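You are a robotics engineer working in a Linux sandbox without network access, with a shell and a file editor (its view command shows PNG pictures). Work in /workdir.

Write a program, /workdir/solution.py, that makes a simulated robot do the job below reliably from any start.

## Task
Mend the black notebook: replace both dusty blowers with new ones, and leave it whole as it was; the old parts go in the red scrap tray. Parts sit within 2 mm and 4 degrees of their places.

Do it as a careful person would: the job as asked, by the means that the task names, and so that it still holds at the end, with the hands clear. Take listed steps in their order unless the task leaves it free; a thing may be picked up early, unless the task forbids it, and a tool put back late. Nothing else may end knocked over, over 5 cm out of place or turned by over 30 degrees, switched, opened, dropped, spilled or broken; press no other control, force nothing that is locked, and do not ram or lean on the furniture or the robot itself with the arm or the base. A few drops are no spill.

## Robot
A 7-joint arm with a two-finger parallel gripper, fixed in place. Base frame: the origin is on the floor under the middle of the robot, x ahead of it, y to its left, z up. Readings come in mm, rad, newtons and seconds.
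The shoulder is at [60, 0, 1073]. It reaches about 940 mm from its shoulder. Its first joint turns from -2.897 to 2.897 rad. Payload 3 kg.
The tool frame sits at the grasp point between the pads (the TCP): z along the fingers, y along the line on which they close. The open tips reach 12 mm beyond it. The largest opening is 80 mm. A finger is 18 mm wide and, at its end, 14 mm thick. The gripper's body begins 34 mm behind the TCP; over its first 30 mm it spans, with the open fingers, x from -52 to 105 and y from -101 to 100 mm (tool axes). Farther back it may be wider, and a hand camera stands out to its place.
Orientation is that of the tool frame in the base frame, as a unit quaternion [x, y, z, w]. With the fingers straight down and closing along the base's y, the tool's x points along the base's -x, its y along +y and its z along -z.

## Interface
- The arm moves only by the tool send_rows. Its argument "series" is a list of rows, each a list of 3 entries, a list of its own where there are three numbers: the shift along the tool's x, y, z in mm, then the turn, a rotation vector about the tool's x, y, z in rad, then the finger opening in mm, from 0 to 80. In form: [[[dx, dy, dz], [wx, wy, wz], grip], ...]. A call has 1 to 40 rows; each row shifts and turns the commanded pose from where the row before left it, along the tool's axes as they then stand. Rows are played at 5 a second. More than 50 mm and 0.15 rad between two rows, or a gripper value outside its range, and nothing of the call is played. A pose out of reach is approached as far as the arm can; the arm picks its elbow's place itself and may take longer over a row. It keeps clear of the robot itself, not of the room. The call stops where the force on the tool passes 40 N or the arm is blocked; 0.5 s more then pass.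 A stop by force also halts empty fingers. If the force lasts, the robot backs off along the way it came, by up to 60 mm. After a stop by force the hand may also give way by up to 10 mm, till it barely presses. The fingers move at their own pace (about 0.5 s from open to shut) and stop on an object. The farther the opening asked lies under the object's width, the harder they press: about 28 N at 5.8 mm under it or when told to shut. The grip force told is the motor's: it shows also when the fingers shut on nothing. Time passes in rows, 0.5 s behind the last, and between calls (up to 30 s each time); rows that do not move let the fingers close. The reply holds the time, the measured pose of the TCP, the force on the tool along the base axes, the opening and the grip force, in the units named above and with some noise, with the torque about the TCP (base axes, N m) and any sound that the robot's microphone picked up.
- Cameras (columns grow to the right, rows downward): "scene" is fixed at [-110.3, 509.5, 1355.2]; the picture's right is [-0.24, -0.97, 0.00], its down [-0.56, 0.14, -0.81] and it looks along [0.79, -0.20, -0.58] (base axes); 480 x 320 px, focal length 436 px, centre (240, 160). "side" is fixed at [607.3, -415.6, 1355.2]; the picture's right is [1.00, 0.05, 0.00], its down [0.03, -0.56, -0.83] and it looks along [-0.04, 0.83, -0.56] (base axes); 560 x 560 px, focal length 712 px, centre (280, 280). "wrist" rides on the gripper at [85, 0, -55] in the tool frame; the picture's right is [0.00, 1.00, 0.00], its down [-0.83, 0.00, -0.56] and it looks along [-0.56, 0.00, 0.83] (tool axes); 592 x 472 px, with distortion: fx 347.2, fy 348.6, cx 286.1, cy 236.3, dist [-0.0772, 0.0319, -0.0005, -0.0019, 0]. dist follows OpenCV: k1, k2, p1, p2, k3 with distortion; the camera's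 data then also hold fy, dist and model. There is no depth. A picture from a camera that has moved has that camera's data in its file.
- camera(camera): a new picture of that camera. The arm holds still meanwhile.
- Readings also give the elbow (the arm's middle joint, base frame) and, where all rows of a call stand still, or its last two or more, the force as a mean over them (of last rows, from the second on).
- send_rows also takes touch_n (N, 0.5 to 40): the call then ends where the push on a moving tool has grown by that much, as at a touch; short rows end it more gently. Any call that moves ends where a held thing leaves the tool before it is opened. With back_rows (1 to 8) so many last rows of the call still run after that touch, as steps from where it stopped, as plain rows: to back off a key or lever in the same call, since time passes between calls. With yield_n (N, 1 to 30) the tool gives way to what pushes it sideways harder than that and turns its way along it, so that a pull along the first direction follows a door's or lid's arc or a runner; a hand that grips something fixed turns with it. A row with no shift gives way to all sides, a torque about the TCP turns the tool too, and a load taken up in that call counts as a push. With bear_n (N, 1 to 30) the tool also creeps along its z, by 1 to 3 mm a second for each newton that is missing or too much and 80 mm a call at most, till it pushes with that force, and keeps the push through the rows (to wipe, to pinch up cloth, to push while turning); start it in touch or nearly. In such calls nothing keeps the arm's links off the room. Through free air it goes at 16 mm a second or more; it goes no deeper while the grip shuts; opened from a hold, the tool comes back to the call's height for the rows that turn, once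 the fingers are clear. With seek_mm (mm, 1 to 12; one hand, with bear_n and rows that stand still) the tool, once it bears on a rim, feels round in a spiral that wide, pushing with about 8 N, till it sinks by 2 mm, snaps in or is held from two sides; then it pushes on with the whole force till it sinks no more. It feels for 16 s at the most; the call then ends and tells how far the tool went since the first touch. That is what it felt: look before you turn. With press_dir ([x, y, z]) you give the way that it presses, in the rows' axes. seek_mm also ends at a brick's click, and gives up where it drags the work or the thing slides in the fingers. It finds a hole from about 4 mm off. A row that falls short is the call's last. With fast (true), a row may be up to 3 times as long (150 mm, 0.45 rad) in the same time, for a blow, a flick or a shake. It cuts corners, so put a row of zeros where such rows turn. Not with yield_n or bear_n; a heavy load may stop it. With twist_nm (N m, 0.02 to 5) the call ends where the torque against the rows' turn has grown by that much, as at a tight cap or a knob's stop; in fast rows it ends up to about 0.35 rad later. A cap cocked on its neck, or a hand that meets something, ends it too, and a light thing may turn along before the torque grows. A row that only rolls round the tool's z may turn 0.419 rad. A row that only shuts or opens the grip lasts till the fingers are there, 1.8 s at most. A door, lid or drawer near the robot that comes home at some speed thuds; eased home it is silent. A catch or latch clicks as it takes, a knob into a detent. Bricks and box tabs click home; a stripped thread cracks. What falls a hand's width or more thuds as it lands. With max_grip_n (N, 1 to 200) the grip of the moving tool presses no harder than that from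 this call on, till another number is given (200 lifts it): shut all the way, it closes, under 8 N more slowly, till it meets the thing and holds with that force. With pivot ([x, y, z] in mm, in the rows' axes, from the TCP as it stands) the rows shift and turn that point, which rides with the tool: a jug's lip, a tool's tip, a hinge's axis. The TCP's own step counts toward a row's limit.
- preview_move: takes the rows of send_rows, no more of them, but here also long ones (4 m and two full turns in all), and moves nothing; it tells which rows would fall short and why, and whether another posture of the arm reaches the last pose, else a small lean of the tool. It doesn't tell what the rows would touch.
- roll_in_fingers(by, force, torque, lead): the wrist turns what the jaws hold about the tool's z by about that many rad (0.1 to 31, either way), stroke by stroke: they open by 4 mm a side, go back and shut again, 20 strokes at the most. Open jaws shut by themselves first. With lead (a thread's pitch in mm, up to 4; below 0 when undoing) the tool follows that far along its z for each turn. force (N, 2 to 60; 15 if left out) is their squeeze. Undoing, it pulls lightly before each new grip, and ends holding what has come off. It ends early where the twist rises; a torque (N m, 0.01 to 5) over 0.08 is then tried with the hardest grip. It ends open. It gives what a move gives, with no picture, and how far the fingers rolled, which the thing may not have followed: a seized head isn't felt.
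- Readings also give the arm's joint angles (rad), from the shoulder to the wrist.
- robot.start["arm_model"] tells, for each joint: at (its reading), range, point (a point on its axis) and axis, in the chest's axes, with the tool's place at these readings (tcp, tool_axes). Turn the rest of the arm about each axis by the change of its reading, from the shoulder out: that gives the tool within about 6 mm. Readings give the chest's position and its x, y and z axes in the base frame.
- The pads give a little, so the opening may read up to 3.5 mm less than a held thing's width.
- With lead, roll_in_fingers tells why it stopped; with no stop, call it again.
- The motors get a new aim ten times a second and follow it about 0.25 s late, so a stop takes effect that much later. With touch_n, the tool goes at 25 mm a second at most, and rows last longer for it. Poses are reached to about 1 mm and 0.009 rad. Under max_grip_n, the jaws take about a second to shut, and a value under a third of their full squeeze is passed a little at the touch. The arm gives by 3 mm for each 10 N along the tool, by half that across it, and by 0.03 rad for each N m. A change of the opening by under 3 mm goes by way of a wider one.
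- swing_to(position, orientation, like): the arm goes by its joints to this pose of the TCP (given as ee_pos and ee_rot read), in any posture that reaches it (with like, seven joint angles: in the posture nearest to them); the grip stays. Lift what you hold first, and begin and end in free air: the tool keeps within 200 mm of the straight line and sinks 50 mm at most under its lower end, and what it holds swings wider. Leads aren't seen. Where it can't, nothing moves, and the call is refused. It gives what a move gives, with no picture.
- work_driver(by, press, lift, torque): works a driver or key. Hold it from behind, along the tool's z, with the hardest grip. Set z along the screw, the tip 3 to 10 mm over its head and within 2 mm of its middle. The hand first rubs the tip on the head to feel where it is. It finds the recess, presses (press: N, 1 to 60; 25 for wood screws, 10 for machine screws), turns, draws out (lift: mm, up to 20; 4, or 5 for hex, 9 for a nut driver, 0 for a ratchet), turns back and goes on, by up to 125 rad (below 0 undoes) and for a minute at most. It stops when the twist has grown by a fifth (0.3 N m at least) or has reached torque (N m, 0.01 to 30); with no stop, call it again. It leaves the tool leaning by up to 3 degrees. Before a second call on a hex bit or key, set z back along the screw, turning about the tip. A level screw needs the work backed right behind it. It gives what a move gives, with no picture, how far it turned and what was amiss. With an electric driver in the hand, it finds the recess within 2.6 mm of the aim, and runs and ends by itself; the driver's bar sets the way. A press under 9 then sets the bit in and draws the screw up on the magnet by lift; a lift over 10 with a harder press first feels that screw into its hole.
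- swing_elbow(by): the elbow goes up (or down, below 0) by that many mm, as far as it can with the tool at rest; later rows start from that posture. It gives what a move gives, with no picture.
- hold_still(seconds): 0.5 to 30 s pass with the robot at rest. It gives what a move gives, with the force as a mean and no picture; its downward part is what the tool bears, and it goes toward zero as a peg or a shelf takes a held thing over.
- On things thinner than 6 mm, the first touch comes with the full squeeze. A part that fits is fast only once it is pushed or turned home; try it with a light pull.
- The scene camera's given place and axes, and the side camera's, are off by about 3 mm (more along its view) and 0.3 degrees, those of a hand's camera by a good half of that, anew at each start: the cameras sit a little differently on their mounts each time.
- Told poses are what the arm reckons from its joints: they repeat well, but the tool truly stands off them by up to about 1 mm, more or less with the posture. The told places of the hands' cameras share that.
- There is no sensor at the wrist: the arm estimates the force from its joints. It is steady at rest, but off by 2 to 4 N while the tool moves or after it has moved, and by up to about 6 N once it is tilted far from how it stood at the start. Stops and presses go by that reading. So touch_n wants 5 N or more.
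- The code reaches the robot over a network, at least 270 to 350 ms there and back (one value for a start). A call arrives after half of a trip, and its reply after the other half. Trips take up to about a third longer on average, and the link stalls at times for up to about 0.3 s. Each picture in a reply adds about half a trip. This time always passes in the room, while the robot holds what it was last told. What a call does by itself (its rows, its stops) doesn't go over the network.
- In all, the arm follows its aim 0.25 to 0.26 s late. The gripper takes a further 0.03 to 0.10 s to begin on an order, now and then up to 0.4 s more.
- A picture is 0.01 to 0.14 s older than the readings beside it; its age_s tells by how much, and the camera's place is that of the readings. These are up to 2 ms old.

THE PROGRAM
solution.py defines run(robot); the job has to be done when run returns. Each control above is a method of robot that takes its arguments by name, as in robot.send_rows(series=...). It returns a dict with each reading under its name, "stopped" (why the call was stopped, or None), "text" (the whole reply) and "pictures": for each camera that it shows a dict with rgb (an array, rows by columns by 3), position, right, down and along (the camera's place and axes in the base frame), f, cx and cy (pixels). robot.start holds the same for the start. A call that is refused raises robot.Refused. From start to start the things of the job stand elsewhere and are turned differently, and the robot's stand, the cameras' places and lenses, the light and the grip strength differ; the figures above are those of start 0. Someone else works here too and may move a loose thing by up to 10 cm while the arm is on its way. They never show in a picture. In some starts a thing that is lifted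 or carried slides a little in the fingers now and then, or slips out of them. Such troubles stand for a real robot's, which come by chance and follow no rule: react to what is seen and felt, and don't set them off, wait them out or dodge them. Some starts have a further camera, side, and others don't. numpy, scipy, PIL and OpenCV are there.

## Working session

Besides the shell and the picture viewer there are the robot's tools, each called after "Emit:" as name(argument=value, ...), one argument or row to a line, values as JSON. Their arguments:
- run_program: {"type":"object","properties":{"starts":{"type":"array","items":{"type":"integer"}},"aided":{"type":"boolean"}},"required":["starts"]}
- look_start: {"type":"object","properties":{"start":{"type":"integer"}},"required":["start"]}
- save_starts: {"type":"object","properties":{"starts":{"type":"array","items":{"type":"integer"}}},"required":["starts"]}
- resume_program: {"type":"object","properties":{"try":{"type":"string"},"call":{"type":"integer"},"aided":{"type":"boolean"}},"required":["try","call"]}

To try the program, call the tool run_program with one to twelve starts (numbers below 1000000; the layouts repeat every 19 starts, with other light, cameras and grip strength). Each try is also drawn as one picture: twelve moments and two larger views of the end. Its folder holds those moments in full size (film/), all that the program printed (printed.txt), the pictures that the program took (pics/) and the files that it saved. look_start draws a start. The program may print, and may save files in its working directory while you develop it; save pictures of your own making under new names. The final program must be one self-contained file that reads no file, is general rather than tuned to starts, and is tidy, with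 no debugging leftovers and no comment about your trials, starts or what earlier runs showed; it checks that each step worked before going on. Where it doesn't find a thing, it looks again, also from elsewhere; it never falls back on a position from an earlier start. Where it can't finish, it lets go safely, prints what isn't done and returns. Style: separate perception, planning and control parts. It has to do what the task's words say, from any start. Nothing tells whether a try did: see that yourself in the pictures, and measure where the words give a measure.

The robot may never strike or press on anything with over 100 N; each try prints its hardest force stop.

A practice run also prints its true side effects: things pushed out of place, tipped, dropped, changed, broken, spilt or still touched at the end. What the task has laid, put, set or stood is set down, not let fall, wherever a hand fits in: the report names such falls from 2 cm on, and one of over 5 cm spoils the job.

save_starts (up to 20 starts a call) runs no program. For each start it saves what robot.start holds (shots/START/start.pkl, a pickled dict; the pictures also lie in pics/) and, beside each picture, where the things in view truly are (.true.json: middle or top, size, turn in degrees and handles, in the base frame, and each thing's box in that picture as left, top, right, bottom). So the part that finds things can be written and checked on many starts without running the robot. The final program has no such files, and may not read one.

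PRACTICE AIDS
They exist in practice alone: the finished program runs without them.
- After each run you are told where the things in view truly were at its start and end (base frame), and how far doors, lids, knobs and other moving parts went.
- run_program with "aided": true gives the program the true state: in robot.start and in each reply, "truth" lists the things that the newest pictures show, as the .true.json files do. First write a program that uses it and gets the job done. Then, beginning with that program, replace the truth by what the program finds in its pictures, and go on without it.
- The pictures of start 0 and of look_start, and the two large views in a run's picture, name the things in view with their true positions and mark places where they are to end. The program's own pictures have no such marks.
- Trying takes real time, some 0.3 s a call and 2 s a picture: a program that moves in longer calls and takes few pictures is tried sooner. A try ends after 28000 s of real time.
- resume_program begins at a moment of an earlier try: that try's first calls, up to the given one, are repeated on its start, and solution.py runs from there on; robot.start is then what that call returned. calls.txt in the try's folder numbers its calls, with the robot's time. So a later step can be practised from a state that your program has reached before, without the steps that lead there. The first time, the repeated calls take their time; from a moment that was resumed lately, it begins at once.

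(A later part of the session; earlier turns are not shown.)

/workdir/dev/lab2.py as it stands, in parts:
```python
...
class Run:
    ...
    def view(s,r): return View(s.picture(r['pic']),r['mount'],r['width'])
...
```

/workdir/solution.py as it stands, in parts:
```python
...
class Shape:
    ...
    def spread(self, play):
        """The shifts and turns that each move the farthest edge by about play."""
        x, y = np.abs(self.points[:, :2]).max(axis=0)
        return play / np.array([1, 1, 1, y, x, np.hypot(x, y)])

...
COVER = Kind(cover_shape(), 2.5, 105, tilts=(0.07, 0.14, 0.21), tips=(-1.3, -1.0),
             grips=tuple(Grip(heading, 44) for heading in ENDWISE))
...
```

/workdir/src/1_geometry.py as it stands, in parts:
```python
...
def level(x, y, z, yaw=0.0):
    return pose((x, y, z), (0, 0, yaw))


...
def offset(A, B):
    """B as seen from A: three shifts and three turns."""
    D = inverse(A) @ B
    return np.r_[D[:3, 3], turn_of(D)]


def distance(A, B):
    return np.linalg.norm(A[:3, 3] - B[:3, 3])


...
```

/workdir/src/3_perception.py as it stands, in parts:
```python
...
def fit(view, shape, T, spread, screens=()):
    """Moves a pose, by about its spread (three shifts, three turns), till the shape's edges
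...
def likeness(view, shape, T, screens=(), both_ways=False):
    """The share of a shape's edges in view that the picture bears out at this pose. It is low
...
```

```bash
cd /workdir; cat > dev/c4.py <<'EOF'
from lab2 import *
gaps=[]
for d in sorted(sum((glob.glob('runs/%s*'%a) for a in sys.argv[1:]),[])):
    r=Run(d[5:])
    for x in r.R:
        if x['name']!='cover' or not x['ok']: continue
        v=r.view(x); T=x['now']; l=likeness(v,COVER.shape,T,x['screens']); best=(-1,None)
        for s in ((7,0),(-7,0),(0,6),(0,-6)):
            A=fit(v,COVER.shape,T@level(*s,0),COVER.shape.spread(1.0),x['screens'])
            if distance(A,T)>1.5: best=max(best,(likeness(v,COVER.shape,A,x['screens']),tuple(offset(T,A)[:3].round(1))))
        h=offset(T,v.tool)[2]; gaps.append((l-best[0],h))
        if l-best[0]<.04: print(d[5:],x['pic'],x['what'],'h %.0f lik %.2f rival %.2f'%(h,l,best[0]),[float(b) for b in best[1]],flush=True)
g=np.array(gaps); print(len(g),np.percentile(g[:,0],[0,1,5,50]))
EOF
python3 dev/c4.py 019 021 023 026 027
```

```text
021_start23 18 follow h 13 lik 0.71 rival 0.67 [7.0, 0.0, 0.0]
021_start31 41 find h 149 lik 0.57 rival 0.84 [-6.6, 0.8, -0.7]
021_start31 43 follow h 116 lik 0.76 rival 0.89 [-6.9, -0.0, -0.0]
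021_start31 45 follow h 37 lik 0.73 rival 0.84 [-7.1, -0.0, -0.0]
021_start31 50 follow h 14 lik 0.75 rival 0.84 [-7.0, -0.0, -0.0]
021_start31 52 follow h 14 lik 0.69 rival 0.78 [-7.0, -0.0, 0.0]
021_start31 60 follow h 120 lik 0.77 rival 0.89 [-7.0, 0.0, -0.0]
021_start31 253 follow h 118 lik 0.78 rival 0.88 [-7.0, 0.0, -0.0]
021_start31 255 follow h 37 lik 0.70 rival 0.83 [-7.0, 0.0, -0.0]
021_start31 259 follow h 21 lik 0.61 rival 0.69 [5.0, -0.7, -1.5]
023_start16 300 follow h 15 lik 0.58 rival 0.59 [5.7, 0.2, -0.8]
027_start18 32 follow h 14 lik 0.73 rival 0.70 [7.0, 0.0, -0.0]
027_start23 18 follow h 14 lik 0.71 rival 0.67 [7.0, 0.0, 0.0]
680 [-0.27 -0.09  0.05  0.1 ]
```

```bash
cd /workdir; ls; ls src dev; wc -l src/*; cat dev/build.sh; cat src/1_geometry* src/2_things*
```

```text
__pycache__
dev
pics
runs
shots
solution.py
src
start0
dev:
arm.py
base.py
build.sh
c1.py
c2.py
c3.py
c4.py
case9.pkl
caseposes.pkl
core.py
drop.py
e1.py
e2.py
e20.py
e21.py
e22.py
e23.py
e24.py
e25.py
e3.py
e4.py
e5.py
e6.py
e7.py
e8.py
e9.py
ed.py
elbow.py
lab.py
lab2.py
m1.py
m2.py
m3.py
m4.py
m5.py
m6.py
m7.py
m8.py
m9.pkl
mont.py
mounts.pkl
pf.py
pf2.py
shapes.py
shove.py
show.sh
slides.py
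spy.py
sumry.py
t1.py
t2.py
t3.py
t4.py
t5.py
t6.py
v1.py
v2.py
v3.py
vis.py
x1.py

src:
1_geometry.py
2_things.py
3_perception.py
4_planning.py
5_control.py
  150 src/1_geometry.py
  233 src/2_things.py
  394 src/3_perception.py
  310 src/4_planning.py
  518 src/5_control.py
 1605 total
#!/bin/sh
# usage: dev/build.sh [extra dev files...]; with none, the clean program
cd /workdir; cat src/[1-9]_*.py > solution.py
for f in "$@"; do cat dev/$f.py >> solution.py; done
python3 -m py_compile solution.py && wc -l solution.py
"""Replaces the two dusty blowers of the black notebook.

The bottom cover and the heat pipe are laid aside, the dusty blowers go into the scrap tray,
the new ones into their seats, and the pipe and the cover go back. Things are found by fitting
models of their edges to the pictures of the wrist camera. Every move of a part is checked by
a new look and repeated from there if it did not work. Lengths are in mm, angles in rad.
"""

from contextlib import suppress
from dataclasses import dataclass, replace
from functools import partial
from itertools import product
from typing import Callable

import cv2
import numpy as np
from scipy import fft
from scipy.ndimage import maximum_filter1d
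from scipy.optimize import least_squares
from scipy.spatial.transform import Rotation

# ======================================================================
# Geometry
# ======================================================================


def pose(at=(0, 0, 0), turn=(0, 0, 0)):
    """A 4x4 pose from a position and a rotation vector."""
    T = np.eye(4)
    T[:3, :3] = Rotation.from_rotvec(turn).as_matrix()
    T[:3, 3] = at
    return T


def level(x, y, z, yaw=0.0):
    return pose((x, y, z), (0, 0, yaw))


def inverse(T):
    out = np.eye(4)
    out[:3, :3] = T[:3, :3].T
    out[:3, 3] = -T[:3, :3].T @ T[:3, 3]
    return out


def apply(T, points):
    return np.asarray(points, float) @ T[:3, :3].T + T[:3, 3]


def turn_of(T):
    return Rotation.from_matrix(T[:3, :3]).as_rotvec()


def quaternion_of(T):
    return Rotation.from_matrix(T[:3, :3]).as_quat()


def offset(A, B):
    """B as seen from A: three shifts and three turns."""
    D = inverse(A) @ B
    return np.r_[D[:3, 3], turn_of(D)]


def distance(A, B):
    return np.linalg.norm(A[:3, 3] - B[:3, 3])


def yaw_of(T):
    return np.arctan2(T[1, 0], T[0, 0])


def tilt_of(T):
    return np.arccos(min(1.0, abs(T[2, 2])))


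def flat(T):
    return level(*T[:3, 3], yaw_of(T))


def settled(T):
    """A pose without its tilt, where that is too small to count."""
    return flat(T) if tilt_of(T) < 0.05 else T


def raised(T, by):
    return level(0, 0, by) @ T


def backed(tool, by):
    return tool @ level(0, 0, -by)


def wrap(angle):
    return (angle + np.pi) % (2 * np.pi) - np.pi


def box(x, y, z):
    """An axis-parallel box, as its low and its high corner, from three spans."""
    return np.sort(np.array([x, y, z], float), axis=1).T


def walls(x, y, thickness, z):
    """The four walls round a rectangle with the outer half sizes x and y."""
    return [wall for side in (-1, 1)
            for wall in (box((-x, x), (side * y, side * (y - thickness)), z),
                         box((side * x, side * (x - thickness)), (-y, y), z))]


def faces(solids, spacing, end):
    """Points over the low (end 0) or the high (end 1) z faces of boxes."""
    points = []
    for solid in solids:
        xs, ys = (np.linspace(a, b, int(np.ceil((b - a) / spacing)) + 1) for a, b in solid.T[:2])
        points += [(x, y, solid[end, 2]) for x in xs for y in ys]
    return np.array(points)


def crossing(starts, rays, solids):
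    """How far along its ray each point enters and leaves each box."""
    rays = np.where(np.abs(rays) < 1e-9, 1e-9, rays)[..., None, :]
    low, high = ((solids[None, :, end] - starts[:, None]) / rays for end in (0, 1))
    return np.minimum(low, high).max(axis=2), np.maximum(low, high).min(axis=2)


def widened(solids, by):
    return solids + np.outer((-1, 1), np.ones(3) * by)


def rectangle(x, y):
    return [(x[0], y[0]), (x[1], y[0]), (x[1], y[1]), (x[0], y[1]), (x[0], y[0])]


def arc(x, y, radius, start=0.0, end=2 * np.pi, pieces=24):
    angles = np.linspace(start, end, pieces + 1)
    return list(zip(x + radius * np.cos(angles), y + radius * np.sin(angles)))


def rounded(x, y, radius):
    path = []
    for k, (sx, sy) in enumerate(((1, 1), (-1, 1), (-1, -1), (1, -1))):
        path += arc(sx * (x - radius), sy * (y - radius), radius,
                    k * np.pi / 2, (k + 1) * np.pi / 2, 5)
    return path + path[:1]


def mirrored(path, sx, sy=1, at=(0, 0)):
    """A mirrored and shifted path that keeps its sense of rotation."""
    return [(at[0] + sx * x, at[1] + sy * y) for x, y in path][::sx * sy]


# ======================================================================
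# The things. Each frame lies on the thing's top; as the parts sit in the
# notebook, x runs along its long side and y toward its hinges.
# ======================================================================


class Shape:
    """What a rigid thing looks like: points on its edges, and boxes for its bulk."""

    def __init__(self, solids, spacing, plane=0.0):
        self.solids = np.array(solids)
        self.underside = faces(self.solids, 7.0, 0)
        self.depth = -self.solids[:, 0, 2].min()
        self.spacing = spacing
        self.plane = plane
        self.points, self.tangents = np.zeros((0, 3)), np.zeros((0, 3))
        self.signs, self.sides = np.zeros(0), np.zeros(0)

    def edge(self, path, z, sign=0, side=0, margin=0.0):
        """Adds a level edge. Its sign is 1 where its left is the brighter side and -1 where the
        darker; its side is 1 where it shows only from its left and -1 only from its right."""
        for a, b in zip(path[:-1], path[1:]):
            a, b = np.r_[a, z], np.r_[b, z]
            length = np.linalg.norm(b - a)
            count = max(1, round((length - 2 * margin) / self.spacing))
            along = margin + (np.arange(count) + 0.5) / count * (length - 2 * margin)
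            tangent = (b - a) / length
            self.points = np.vstack([self.points, a + along[:, None] * tangent])
            self.tangents = np.vstack([self.tangents, np.tile(tangent, (count, 1))])
            self.signs = np.r_[self.signs, np.full(count, sign)]
            self.sides = np.r_[self.sides, np.full(count, side)]

    def spread(self, play):
        """The shifts and turns that each move the farthest edge by about play."""
        x, y = np.abs(self.points[:, :2]).max(axis=0)
        return play / np.array([1, 1, 1, y, x, np.hypot(x, y)])

    def block(self, path, z, sign=0, margin=0.0):
        """Adds the silhouette of an upright block with a counter-clockwise outline."""
        self.edge(path, z[0], sign, -1, margin)
        self.edge(path, z[1], sign, 1, margin)


CORNERS = list(product((-1, 1), (-1, 1)))
BLOWER_SEATS = [level(-98, 42, -6.3), level(98, 42, -6.3)]
PIPE_SEAT = level(0, 42, -3.7)
TRAY_FLOOR = -20.0
BOARD, TABLE = -28.0, -42.0
TABLE_FRONT = -180.0
LEAFLET = np.array([box((-230, 230), (175, 400), (TABLE, 100)),
                    box((-230, 230), (215, 400), (100, 230))])


def cover_shape():
    feet = [box((sx * 96.5, sx * 127.5), (sy * 73, sy * 83), (0, 9)) for sx, sy in CORNERS]
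    shape = Shape([box((-141.5, 141.5), (-96.5, 96.5), (-3, 0)),
                   box((-49, 49), (-21.5, 21.5), (0, 9.5)), *feet], spacing=3.0)
    shape.edge(rectangle((-141.5, 141.5), (-96.5, 96.5)), 0, margin=1)
    shape.block(rectangle((-50, 50), (-21.9, 21.9)), (0, 9.5), margin=5)
    for x in range(-42, 43, 7):
        shape.edge(rectangle((x - 1.55, x + 1.55), (-16, 16)), 10.2, margin=1)
    for sx, sy in CORNERS:
        shape.edge(mirrored(rectangle((95.6, 128.3), (72.6, 83.3)), sx, sy), 9.2, margin=3)
        for y in range(22, 59, 6):
            shape.edge(mirrored(rectangle((70, 110), (y - 1.1, y + 1.1)), sx, sy), 0.2, margin=0.7)
    return shape


def case_shape():
    floor = -17.3
    posts = [(-137.5, -5), (137.5, -12), (0, 92.5), (-42, -92.5),
             *((sx * 137.5, sy * 92.5) for sx, sy in CORNERS)]
    shape = Shape([box((-145, 145), (-100, 100), (-26, floor)), *walls(145, 100, 3, (floor, 0)),
                   box((-131.5, -48.5), (-85.5, -18.5), (floor, -11)),
                   box((-34.7, 124.7), (-85.8, -28.3), (floor, -7)),
                   box((-34, 34), (-17, 11), (floor, -13.6)),
                   *(box((x - 3.8, x + 3.8), (9.2, 13.8), (floor, -14.6)) for x in (-98, 98)),
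                   *(box((x - 4.5, x + 4.5), (y - 4.5, y + 4.5), (floor, -3)) for x, y in posts)],
                  spacing=2.5, plane=-16.6)
    outside = rectangle((-145.1, 145.1), (-100.1, 100.1))
    shape.block(outside, (-26, 0.1), sign=-1, margin=2)
    shape.edge(outside, 0.3, sign=1, side=-1, margin=2)
    shape.edge(rectangle((-142.1, 142.1), (-97.1, 97.1)), 0, sign=1, side=-1, margin=12)
    shape.edge(rectangle((-142, 142), (-97, 97)), floor, sign=1, side=1, margin=12)
    shape.block([(64, -20.7), (64, 87), (-64, 87), (-64, -15)], (floor, -16), margin=1)
    shape.edge(rectangle((-131.6, -48.5), (-85.5, -18.5)), -11, sign=1, margin=1)
    shape.edge(rectangle((-128.2, -52.2), (-40.1, -22.1)), -11, sign=-1, margin=1)
    shape.block(rectangle((-34.8, 124.8), (-85.8, -28.2)), (floor, -7), sign=-1, margin=2)
    shape.block(rectangle((-34.1, 34.1), (-17.1, 11.1)), (-16, -13.6), sign=-1, margin=1)
    shape.edge(rectangle((-11, 11), (33, 51)), -14.3, sign=1, margin=1)
    for x, y in posts:
        shape.edge(arc(x, y, 2.1, pieces=16), -2.5, sign=1)
    bracket = [(29.4, 19.4), (29.4, 29.4), (19.4, 29.4), (19.4, 27.55), (27.55, 27.55),
               (27.55, 19.4), (29.4, 19.4)]
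    for seat, (sx, sy) in product(BLOWER_SEATS, CORNERS):
        shape.block(mirrored(bracket, sx, sy, seat[:2, 3]), (floor, -13.7), sign=-1, margin=0.5)
    return shape


def blower_shape():
    shape = Shape([box((-26.7, 26.7), (-11, 26.7), (-11, 0)), box((-22, 22), (-22, 0), (-11, 0)),
                   box((-11, 11), (-26.7, 0), (-11, 0))], spacing=1.5)
    outline = [(27, -11.2), (27, 27), (-27, 27), *arc(-11.2, -11.2, 15.8, np.pi, 1.5 * np.pi, 10),
               *arc(11.2, -11.2, 15.8, 1.5 * np.pi, 2 * np.pi, 10)]
    shape.edge(outline, -0.1)
    shape.edge(outline, -11.1, side=-1)
    shape.edge(arc(0, -3, 18.9, pieces=64), -0.1, sign=-1)
    shape.edge(arc(0, -3, 9.6, pieces=32), -0.4, sign=1)
    shape.edge(rectangle((-4.1, 4.1), (-26.1, -22.8)), 0, margin=0.5)
    return shape


def pipe_shape():
    tube = [((20, 55), (-3.7, 3.7)), ((55, 67), (-2, 11)), ((67, 79), (6, 20)),
            ((78, 88), (16, 30)), ((84, 94), (28, 42)), ((93, 126), (36.4, 43.8))]
    shape = Shape([box((-20, 20), (-17, 17), (-10.6, -0.2)),
                   *(box((k * 71, k * 124.6), (31.8, 45.2), (-13.5, -2.4)) for k in (-1, 1)),
                   *(box(k * np.array(x), y, (-1.5, 0.3)) for x, y in tube for k in (-1, 1))],
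                  spacing=1.5)
    spine = np.array([(22, 0), (55, 0), (79.1, 17.1), (93.2, 40.1), (121, 40.1)])
    for k in (-1, 1):
        shape.block(mirrored([(20, 7), (20, 17), (-20, 17), (-20, 7)], k, k), (-2.1, 0), margin=1)
        shape.block(mirrored([(86, 45.4), (71, 45.4), (71, 31.6), (80, 31.6)], k),
                    (-13.5, -2.3), margin=1)
        shape.edge(mirrored([(98, 31.6), (124.5, 31.6)], k), -2.3, side=1, margin=1)
        for a, b in zip(spine[:-1], spine[1:]):
            half = 3.7 * (b - a)[::-1] * [-1, 1] / np.linalg.norm(b - a)
            shape.edge(mirrored([a - half, b - half], k), 0.4, margin=2)
            shape.edge(mirrored([b + half, a + half], k), 0.4, margin=2)
    for sx, sy in CORNERS:
        shape.edge(arc(sx * 15, sy * 12, 2.3, pieces=10), 0.7, sign=1)
    return shape


def tray_shape():
    shape = Shape([box((-92, 92), (-59.5, 59.5), (-24, TRAY_FLOOR)),
                   *walls(94.8, 62.3, 2.5, (-24, -0.2))], spacing=3.0)
    shape.edge(rounded(94.8, 62.3, 10), 0, side=1)
    shape.edge(rounded(92.3, 59.9, 8), 0.1)
    return shape


def spots(path, z=0.0):
    return np.array([(x, y, z) for x, y in path], float)


def redness(rgb):
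    return (rgb[0] - rgb[1]) / (rgb[0] + rgb[1] + 1)


def red_inside(colour):
    return not redness(colour(spots(rounded(84, 52, 8), TRAY_FLOOR))) < 0.12


def dust(colour):
    """How bright a blower's housing is beside its hub: dust makes the two alike."""
    housing, hub = colour(spots(arc(0, -3, 21.5))), colour(spots(arc(0, -3, 6)))
    return housing.sum() / (hub.sum() + 1)


def marked(colour):
    """Whether a blower's red mark is where it belongs, unless it is hidden."""
    mark = colour(spots((x, -24.5) for x in range(-2, 3)))
    return not redness(mark) < redness(colour(spots(arc(0, -3, 21.5)))) + 0.06


@dataclass(frozen=True)
class Grip:
    """Where the fingers take hold of a part."""

    heading: float              # of the hand, in the part's frame
    width: float                # of the part between the fingers
    aside: float = 0.0          # of the fingers from the part's middle, along its y


@dataclass(frozen=True)
class Kind:
    """How a kind of thing is recognised, and how it is held."""

    shape: Shape
    cell: float                 # the grain of the search for it
    stand_off: float            # how far above it the tool stands for a good look
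    coloured: Callable = lambda colour: True
    turns: float = np.pi        # the range of turns that the search tells apart
    tilts: tuple = ()           # how it may lie after a fall
    grips: tuple = ()
    tips: tuple = ()            # how far below its top the fingers reach: by choice and at most
    lean: float = 0.0           # the most that the hand may lean to seat it


ENDWISE, CROSSWISE = (0.0, np.pi), (np.pi / 2, -np.pi / 2)
CASE = Kind(case_shape(), 2.0, 140, turns=2 * np.pi)
TRAY = Kind(tray_shape(), 2.0, 140, red_inside)
COVER = Kind(cover_shape(), 2.5, 105, tilts=(0.07, 0.14, 0.21), tips=(-1.3, -1.0),
             grips=tuple(Grip(heading, 44) for heading in ENDWISE))
PIPE = Kind(pipe_shape(), 2.0, 90, tilts=(0.09, 0.18, 0.3, 0.5), tips=(8.3, 8.8),
            grips=(*(Grip(heading, 34) for heading in ENDWISE),
                   *(Grip(heading, 41, aside) for heading in CROSSWISE for aside in (15, -15))))
BLOWER = Kind(blower_shape(), 1.25, 65, turns=2 * np.pi, tilts=(0.25, 0.5, 0.75), tips=(6.6, 10.2),
              grips=tuple(Grip(heading, 54) for heading in ENDWISE + CROSSWISE), lean=0.2)
OLD_BLOWER = replace(BLOWER, coloured=lambda colour: marked(colour) and not dust(colour) < 0.55)
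NEW_BLOWER = replace(BLOWER, coloured=lambda colour: marked(colour) and not dust(colour) > 0.8)


class Thing:
    """A thing on the bench: where it was last seen, and the thing that it goes along with."""

    def __init__(self, name, kind):
        self.name, self.kind = name, kind
        self.pose = None
        self.holder = None
        self.lost = False
        self.failed_grasps = []

    @property
    def body(self):
        return self.pose, self.kind.shape.solids


# The hand, in the tool frame.
TIP = 12.0
CAMERA = pose((85, 0, -55), (0, -np.arctan2(85, 125), 0)) @ level(0, 0, 0, np.pi / 2)
HAND_BODY = np.array([box((-35, 35), (-101, 101), (-64, -34)), box((-52, 35), (-50, 50), (-64, -34)),
                      box((35, 105), (-25, 25), (-80, -44))])


def finger_solids(opening):
    steps = [((-9, 9), (0, 14), (-10, TIP)), ((-9, 9), (4, 20), (-22, -4)),
             ((-10, 10), (1, 27), (-50, -16))]
    return np.array([box(x, side * (opening / 2 + np.array(y)), z)
                     for x, y, z in steps for side in (-1, 1)])
```

```bash
cd /workdir; cat src/3_perception*
```

```text
# ======================================================================
# Perception: pictures
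# ======================================================================


def behind(eye, points, T, solids):
    """Which points the boxes of a thing at pose T hide from the eye."""
    back = inverse(T)
    starts = apply(back, points)
    rays = apply(back, eye) - starts
    enter, leave = crossing(starts, rays, widened(solids, -0.2))
    skin = 1.0 / np.linalg.norm(rays, axis=1)[:, None]
    return ((leave > np.maximum(enter, skin)) & (enter < 1)).any(axis=1)


class View:
    """One picture with its camera; for the wrist camera, also the tool's pose."""

    def __init__(self, picture, mount=None, opening=80.0):
        self.rgb = cv2.GaussianBlur(picture["rgb"].astype(np.float32), (0, 0), 0.7)
        self.focal = np.array([picture["f"], picture.get("fy", picture["f"])])
        self.centre = np.array([picture["cx"], picture["cy"]]) - 0.5
        self.dist = np.array(picture.get("dist", np.zeros(5)), float)
        axes = np.column_stack([picture["right"], picture["down"], picture["along"]])
        self.told = pose(picture["position"], Rotation.from_matrix(axes).as_rotvec())
        self.camera, self.screens = self.told, []
        if mount is not None:
            self.camera = self.told @ mount
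            self.tool = self.told @ inverse(CAMERA)
            self.screens = [(self.tool, widened(finger_solids(opening), 1.5))]
        slope = np.linalg.norm(self.rgb[:, 2:] - self.rgb[:, :-2], axis=2) / 2
        self.noise = max(0.5, float(np.percentile(slope, 35)))

    def project(self, points):
        """Pixels of base-frame points, and whether each falls inside the picture."""
        local = apply(inverse(self.camera), points)
        depth = np.maximum(local[..., 2], 1.0)
        x, y = np.clip(local[..., 0] / depth, -3, 3), np.clip(local[..., 1] / depth, -3, 3)
        k1, k2, p1, p2, k3 = self.dist
        r2 = x * x + y * y
        gain = 1 + r2 * (k1 + r2 * (k2 + r2 * k3))
        bent = np.stack([x * gain + 2 * p1 * x * y + p2 * (r2 + 2 * x * x),
                         y * gain + p1 * (r2 + 2 * y * y) + 2 * p2 * x * y], axis=-1)
        pixels = bent * self.focal + self.centre
        inside = (pixels > 3).all(-1) & (pixels < np.array(self.rgb.shape[1::-1]) - 4).all(-1)
        return pixels, inside & (local[..., 2] > 20) & (r2 < 3)

    def sample(self, pixels):
        pixels = pixels.astype(np.float32)
        return cv2.remap(self.rgb, pixels[..., 0], pixels[..., 1], cv2.INTER_LINEAR,
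                         borderMode=cv2.BORDER_REPLICATE)

    def sees(self, points, screens=()):
        seen = self.project(points)[1]
        for T, solids in [*self.screens, *screens]:
            seen[seen] = ~behind(self.camera[:3, 3], points[seen], T, solids)
        return seen

    def colour(self, points, screens=()):
        """The median colour at some points; not a number where they are hidden."""
        seen = self.sees(points, screens)
        if seen.mean() < 0.25:
            return np.full(3, np.nan)
        return np.median(self.sample(self.project(points[seen])[0][None])[0], axis=0)

    def grazes(self, T):
        """Whether the top of a thing at this pose is seen too flatly to be measured."""
        eye = apply(inverse(T), self.camera[:3, 3])
        return eye[2] < 0.35 * np.hypot(*eye[:2])

    def from_above(self, frame, half, cell):
        """The picture laid onto the plane of a frame, and the mask of what is in view."""
        xs, ys = (np.arange(-round(h / cell), round(h / cell) + 1) * cell for h in half)
        points = apply(frame, np.stack([*np.meshgrid(xs, ys), np.zeros((len(ys), len(xs)))], -1))
        pixels, seen = self.project(points)
        coarse = self.sees(points[::4, ::4].reshape(-1, 3)).reshape(points[::4, ::4].shape[:2])
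        seen &= np.kron(coarse, np.ones((4, 4), bool))[:len(ys), :len(xs)]
        across, along = np.gradient(pixels, axis=1) / 4, np.gradient(pixels, axis=0) / 4
        return sum(self.sample(pixels + i * across + j * along) for i, j in CORNERS) / 4, seen


# ======================================================================
# Perception: fitting a shape to the edges in a picture
# ======================================================================


def edge_points(view, shape, T, screens, limit=None):
    """The edge points in view: sign, pixel, normal in the picture, and the slopes at which
    each moves along that normal (px) as the thing shifts and turns in its own frame."""
    points = apply(T, shape.points)
    to_camera = inverse(view.camera) @ T
    facing = np.cross(shape.tangents, inverse(to_camera)[:3, 3] - shape.points)[:, 2]
    index = np.flatnonzero((facing * shape.sides >= 0)
                           & view.sees(points, [(T, shape.solids), *screens]))
    if limit and len(index) > limit:
        index = index[np.linspace(0, len(index) - 1, limit).astype(int)]
    pixels = view.project(points[index])[0]
    along = view.project(points[index] + 0.1 * shape.tangents[index] @ T[:3, :3].T)[0] - pixels
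    normals = along[:, ::-1] * [1, -1] / (np.linalg.norm(along, axis=1)[:, None] + 1e-12)
    local = apply(to_camera, shape.points[index])
    push = normals * view.focal / local[:, 2:]
    push = np.column_stack([push, -(push * local[:, :2]).sum(axis=1) / local[:, 2]])
    push = push @ to_camera[:3, :3]
    slopes = np.hstack([push, np.cross(shape.points[index], push)])
    return shape.signs[index], pixels, normals, slopes.astype(np.float32)


def edges_near(view, signs, pixels, normals, reach, count):
    """The clearest edges that cross each normal within reach: how far along it they lie
    (px), and how clear they are (0 to 1)."""
    steps = np.arange(-2 * np.ceil(reach) - 3, 2 * np.ceil(reach) + 4, dtype=np.float32) / 2
    line = pixels[:, None] + steps[None, :, None] * normals[:, None]
    along = normals[:, None, ::-1] * [-1, 1]
    strips = [view.sample(line + k * along) for k in (-2, -1, 0, 1, 2)]
    profile = sum(strips) / len(strips)
    slope = (profile[:, 4:] - profile[:, :-4]) / 2
    skew = np.linalg.norm(strips[-1] - strips[0], axis=2)[:, 3:-3] / 4
    strength = np.linalg.norm(slope, axis=2)
    here, before, after = strength[:, 1:-1], strength[:, :-2], strength[:, 2:]
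    peak = (here >= before) & (here > after) & (skew < 0.6 * here)
    peak &= signs[:, None] * slope[:, 1:-1].sum(axis=2) >= 0
    clear = peak * here ** 2 / (here ** 2 + (1.5 * view.noise) ** 2)
    way = steps[3:-3] + peak * (after - before) / np.maximum(4 * (2 * here - before - after), 1e-6)
    best = np.argsort(-clear * np.exp(-0.1 * (way / reach) ** 2), axis=1)[:, :count]
    return np.take_along_axis(way, best, 1), np.take_along_axis(clear, best, 1)


def fit(view, shape, T, spread, screens=()):
    """Moves a pose, by about its spread (three shifts, three turns), till the shape's edges
    lie on those in the picture. Many trial poses climb at once and the best one is kept."""
    start, spread = T, np.array(spread, float)
    chance = np.random.default_rng(0)
    for trials, scatter, widths in ((96, 1.0, (4, 3, 3, 2, 2, 1.5, 1.5, 1, 1)),
                                    (24, 0.35, (3, 2, 2, 1.5, 1.5, 1, 1)),
                                    (1, 0.0, (1.5, 1, 1, 1)), (1, 0.0, (1, 0.8, 0.8, 0.8))):
        *points, slopes = edge_points(view, shape, T, screens, 500 if trials > 1 else None)
        if len(slopes) == 0:
            break
        reach = min(30, 3 + 2.5 * scatter * np.linalg.norm(slopes * spread, axis=1).mean())
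        ways, clears = edges_near(view, *points, reach, 5)
        squares = (slopes[:, :, None] * slopes[:, None, :]).reshape(-1, 36)
        steps = chance.normal(size=(trials, 6)) * spread * scatter
        steps[0] = 0
        gone = offset(start, T)
        for width in widths:
            misses = ways - (steps.astype(np.float32) @ slopes.T)[:, :, None]
            likes = clears * np.exp(-0.5 * (misses / width) ** 2)
            strain = (gone + steps) / spread
            score = likes.max(axis=2).sum(axis=1) - 0.5 * (strain ** 2).sum(axis=1)
            weights = likes ** 2 / (likes.sum(axis=2, keepdims=True) + 0.02)
            firmness = (weights.sum(axis=2) @ squares).reshape(-1, 6, 6) + np.diag(spread ** -2)
            pull = (weights * misses).sum(axis=2) @ slopes - strain / spread
            steps += np.linalg.solve(firmness, pull[:, :, None])[:, :, 0]
        step = steps[score.argmax()]
        T = T @ pose(step[:3], step[3:])
    return T


def likeness(view, shape, T, screens=(), both_ways=False):
    """The share of a shape's edges in view that the picture bears out at this pose. It is low
    where the edges of one direction disagree, and zero where too few show; with both_ways,
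    edges of both directions have to show."""
    *points, slopes = edge_points(view, shape, T, screens)
    crosswise = np.abs(slopes[:, 0]) > np.abs(slopes[:, 1])
    groups = [group for group in (crosswise, ~crosswise) if group.sum() >= 20]
    if len(slopes) < 70 or (both_ways and len(groups) < 2):
        return 0.0
    ways, clears = edges_near(view, *points, 2.0, 2)
    borne = (clears * np.exp(-0.5 * ways ** 2)).max(axis=1)
    return min(borne.mean(), *(borne[group].mean() + 0.2 for group in groups))


def recognition(view, kind, T, screens=()):
    """The likeness of a thing that has turned up at a new pose, if its colours are right and
    it would not be mostly hidden there."""
    if T is None or not kind.coloured(lambda own: view.colour(apply(T, own), screens)):
        return 0.0
    points = apply(T, kind.shape.points)
    if view.sees(points, screens).sum() < 0.65 * view.sees(points).sum():
        return 0.0
    return likeness(view, kind.shape, T, screens, both_ways=True)


LIKE_ENOUGH, SURE = 0.52, 0.72


# ======================================================================
# Perception: searching a picture
# ======================================================================


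def edge_field(view, frame, half, cell):
    """Edge directions on a plane, as complex numbers of twice their angle."""
    image, seen = view.from_above(frame, half, cell)
    slope = (cv2.Sobel(image, cv2.CV_32F, 1, 0) + 1j * cv2.Sobel(image, cv2.CV_32F, 0, 1)) / 8
    energy = cv2.GaussianBlur((np.abs(slope) ** 2).sum(axis=2), (0, 0), 1.0)
    field = (slope ** 2).sum(axis=2) / (energy + (1.5 * view.noise) ** 2)
    field *= cv2.erode(seen.astype(np.uint8), np.ones((3, 3), np.uint8))
    real, imaginary = (cv2.GaussianBlur(part, (0, 0), 0.7) for part in (field.real, field.imag))
    return (real + 1j * imaginary).astype(np.complex64)


def sweep(view, kind, frames, span, turns):
    """Scored poses at which a thing may lie on the planes of the frames, within span of their
    origins and turned by up to half of turns either way."""
    shape, cell = kind.shape, kind.cell
    own = np.abs(shape.points[:, 2] - shape.plane) < 1.5
    points, tangents = (part[own, :2] @ [1, 1j] for part in (shape.points, shape.tangents))
    rim = int(np.abs(points).max() / cell) + 2
    middle = round(span / cell)
    size = [fft.next_fast_len(2 * (middle + rim) + 1)] * 2
    yaws = np.arange(-turns / 2, turns / 2, 2.5 / rim)
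    stencils = np.zeros((len(yaws), *size), np.complex64)
    for stencil, spin in zip(stencils, np.exp(1j * yaws)):
        at = np.round(points * spin / cell)
        np.add.at(stencil, (at.imag.astype(int), at.real.astype(int)), -(tangents * spin) ** 2)
    stencils = np.conj(fft.fft2(stencils, overwrite_x=True))
    inner, near, found = slice(rim, rim + 2 * middle + 1), round(6 / cell), []
    for frame in frames:
        field = edge_field(view, frame @ level(0, 0, shape.plane), [(middle + rim) * cell] * 2, cell)
        scores = fft.ifft2(fft.fft2(field, size) * stencils, overwrite_x=True).real[:, inner, inner]
        for _ in range(6):
            k, row, column = np.unravel_index(scores.argmax(), scores.shape)
            found.append((scores[k, row, column],
                          frame @ level((column - middle) * cell, (row - middle) * cell, 0, yaws[k])))
            scores[np.abs(wrap(yaws - yaws[k])) < 0.6, max(0, row - near):row + near + 1,
                   max(0, column - near):column + near + 1] = -np.inf
    return found


def best_pose(view, kind, seeds, spread, screens=(), taken=()):
    """Fits the most promising seeds; the best pose that is not taken by another thing, or None."""
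    def is_taken(T):
        return any(distance(T, other) < 25 for other in taken)

    tried, best, best_share = [], None, LIKE_ENOUGH
    for _, seed in sorted(seeds, key=lambda scored: -scored[0]):
        if is_taken(seed) or any(np.linalg.norm(offset(old, seed) / spread) < 2 for old in tried):
            continue
        tried.append(seed)
        T = fit(view, kind.shape, seed, spread, screens)
        T = fit(view, kind.shape, T, np.array(spread) / 2, screens)
        share = recognition(view, kind, T, screens)
        if share > best_share and not is_taken(T):
            best, best_share = T, share
        if len(tried) == 16:
            break
    return best


def search(view, kind, around, heights, span, screens=(), taken=()):
    """The pose of a thing that lies about level near a pose, its top at one of the heights."""
    frames = [level(*around[:2, 3], z, yaw_of(around)) for z in heights]
    seeds = sweep(view, kind, frames, span, kind.turns)
    turn = kind.cell / 70
    return best_pose(view, kind, seeds, (2, 2, 4, turn, turn, turn), screens, taken)


def search_tilted(view, kind, around, heights, span, screens=(), taken=()):
    """The pose of a thing that has come to lie aslant near a pose."""
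    slants = [pose(turn=(tilt * np.cos(way), tilt * np.sin(way), 0))
              for tilt in kind.tilts for way in np.arange(8) * np.pi / 4]
    frames = [level(*around[:2, 3], z, yaw_of(around)) @ slant for z in heights for slant in slants]
    seeds = sweep(view, kind, frames, span, 1.2)
    turn = kind.tilts[0] / 3
    return best_pose(view, kind, seeds, (2.5, 2.5, 4, turn, turn, turn / 2), screens, taken)


def dark_on_blue(view, frame, span):
    """Places on a plane where something large and dark lies on blue, the likeliest first."""
    cell = 10.0
    image, seen = view.from_above(frame, (span, span), cell)
    bright = image.mean(axis=2)
    blue = seen & (image[..., 2] - image[..., 0] > 0.3 * bright) & (image[..., 1] > image[..., 0])
    dark = seen & ~blue & (bright < 0.6 * np.percentile(bright[seen], 75))
    radius = np.hypot(*np.mgrid[-22:23, -22:23]) * cell
    disc, ring = (radius < 90).astype(float), ((radius > 110) & (radius < 220)).astype(float)
    score = cv2.filter2D(dark.astype(float), -1, disc / disc.sum()) ** 2
    score *= cv2.filter2D(blue.astype(float), -1, ring / ring.sum())
    places = []
    for _ in range(2):
        row, column = np.unravel_index(score.argmax(), score.shape)
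        if score[row, column] > 0.01:
            places.append(frame @ level(column * cell - span, row * cell - span, 0))
        score[max(0, row - 20):row + 21, max(0, column - 20):column + 21] = 0
    return places


def clutter(view, frame, half, cell):
    """A map of a plane that is 1 where there is an edge or nothing can be seen."""
    image, seen = view.from_above(frame, half, cell)
    image = cv2.GaussianBlur(image, (0, 0), 1.0)
    slope = np.hypot(*np.gradient(image, axis=(0, 1))) / (image + 10)
    return (~seen | (slope.max(axis=2) > 0.13)).astype(np.float32)


def solve_mount(views, poses):
    """The correction of the wrist camera's mount under which all views put one level thing in
    the same place; also that place, and the largest misfit."""
    corners = spots(rectangle((-90, 90), (-50, 50))[:4])
    seen = [apply(inverse(view.camera) @ T, corners) for view, T in zip(views, poses)]

    def misfits(x):
        mount, place = pose(x[:3], x[3:6]), level(*x[6:])
        return np.ravel([apply(view.told @ mount, own) - apply(place, corners)
                         for view, own in zip(views, seen)])

    def costs(x):
        return np.r_[misfits(x) / 0.5, x[:3] / 3, x[3:6] / 0.004]

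    x = least_squares(costs, np.r_[np.zeros(6), poses[0][:3, 3], yaw_of(poses[0])],
                      x_scale=[1, 1, 1, 0.01, 0.01, 0.01, 1, 1, 1, 0.01]).x
    return pose(x[:3], x[3:6]), level(*x[6:]), np.abs(misfits(x)).max()


# ======================================================================
# Perception: keeping track of the things
# ======================================================================


class Scene:
    """The things on the bench. The bench's frame is where the closed notebook was found, with
    y pointing away from the robot."""

    MAP_HALF, MAP_CELL = (700.0, 200.0), 5.0

    def __init__(self):
        self.bench = None
        self.clutter = 1.0
        self.case = Thing("notebook", CASE)
        self.cover = Thing("cover", COVER)
        self.pipe = Thing("heat pipe", PIPE)
        self.tray = Thing("scrap tray", TRAY)
        self.old = [Thing("dusty blower", OLD_BLOWER) for _ in BLOWER_SEATS]
        self.new = [Thing("new blower", NEW_BLOWER) for _ in BLOWER_SEATS]
        self.things = [self.case, self.cover, self.pipe, self.tray, *self.old, *self.new]

    def others(self, thing):
        return [other for other in self.things if other is not thing and other.pose is not None]

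    def bodies(self, but=None):
        return [other.body for other in self.others(but)]

    def set_bench(self, T):
        """The notebook is closed, so it goes wherever its cover is seen."""
        self.bench = self.cover.pose = self.case.pose = T
        self.case.holder = self.cover

    def map_clutter(self, view):
        seen = clutter(view, raised(self.bench, TABLE), self.MAP_HALF, self.MAP_CELL)
        self.clutter = np.minimum(self.clutter, seen)

    def detach(self, thing):
        for other in self.things:
            if other is thing or other.holder is thing:
                other.holder = None

    def place(self, thing, T):
        """Notes where a thing was seen; what it holds has gone along."""
        T = T if thing.kind.tilts else flat(T)
        for other in self.others(thing):
            if other.holder is thing:
                other.pose = T @ inverse(thing.pose) @ other.pose
        if thing.pose is not None and distance(T, thing.pose) > 12:
            thing.failed_grasps = []
        thing.pose, thing.lost = T, False

    def follow(self, view, thing, play=2.0):
        """Measures a thing that should be within about play of where it was; False if not."""
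        shape, screens = thing.kind.shape, self.bodies(thing)
        spread = shape.spread(play)
        if not thing.kind.tilts:
            spread[3:5] = 0.002
        T = fit(view, shape, thing.pose, spread, screens)
        if likeness(view, shape, T, screens) < LIKE_ENOUGH:
            return False
        self.place(thing, T)
        return True

    def find(self, view, thing, around, span):
        """Searches a picture for a thing within span of a pose; False if it is not there."""
        kind, screens = thing.kind, self.bodies(thing)
        taken = [other.pose for other in self.others(thing)
                 if other.kind.shape is kind.shape and not other.lost]
        heights = self.bench[2, 3] + kind.shape.depth + np.linspace(TABLE, 0, 4)
        rating = partial(recognition, view, kind, screens=screens)
        T = search(view, kind, around, heights, span, screens, taken)
        if kind.tilts and thing.pose is not None and rating(T) < SURE:
            aslant = search_tilted(view, kind, around, heights[1:], 60, screens, taken)
            T = max(T, aslant, key=rating)
        if T is not None:
            self.place(thing, T)
        return T is not None
```

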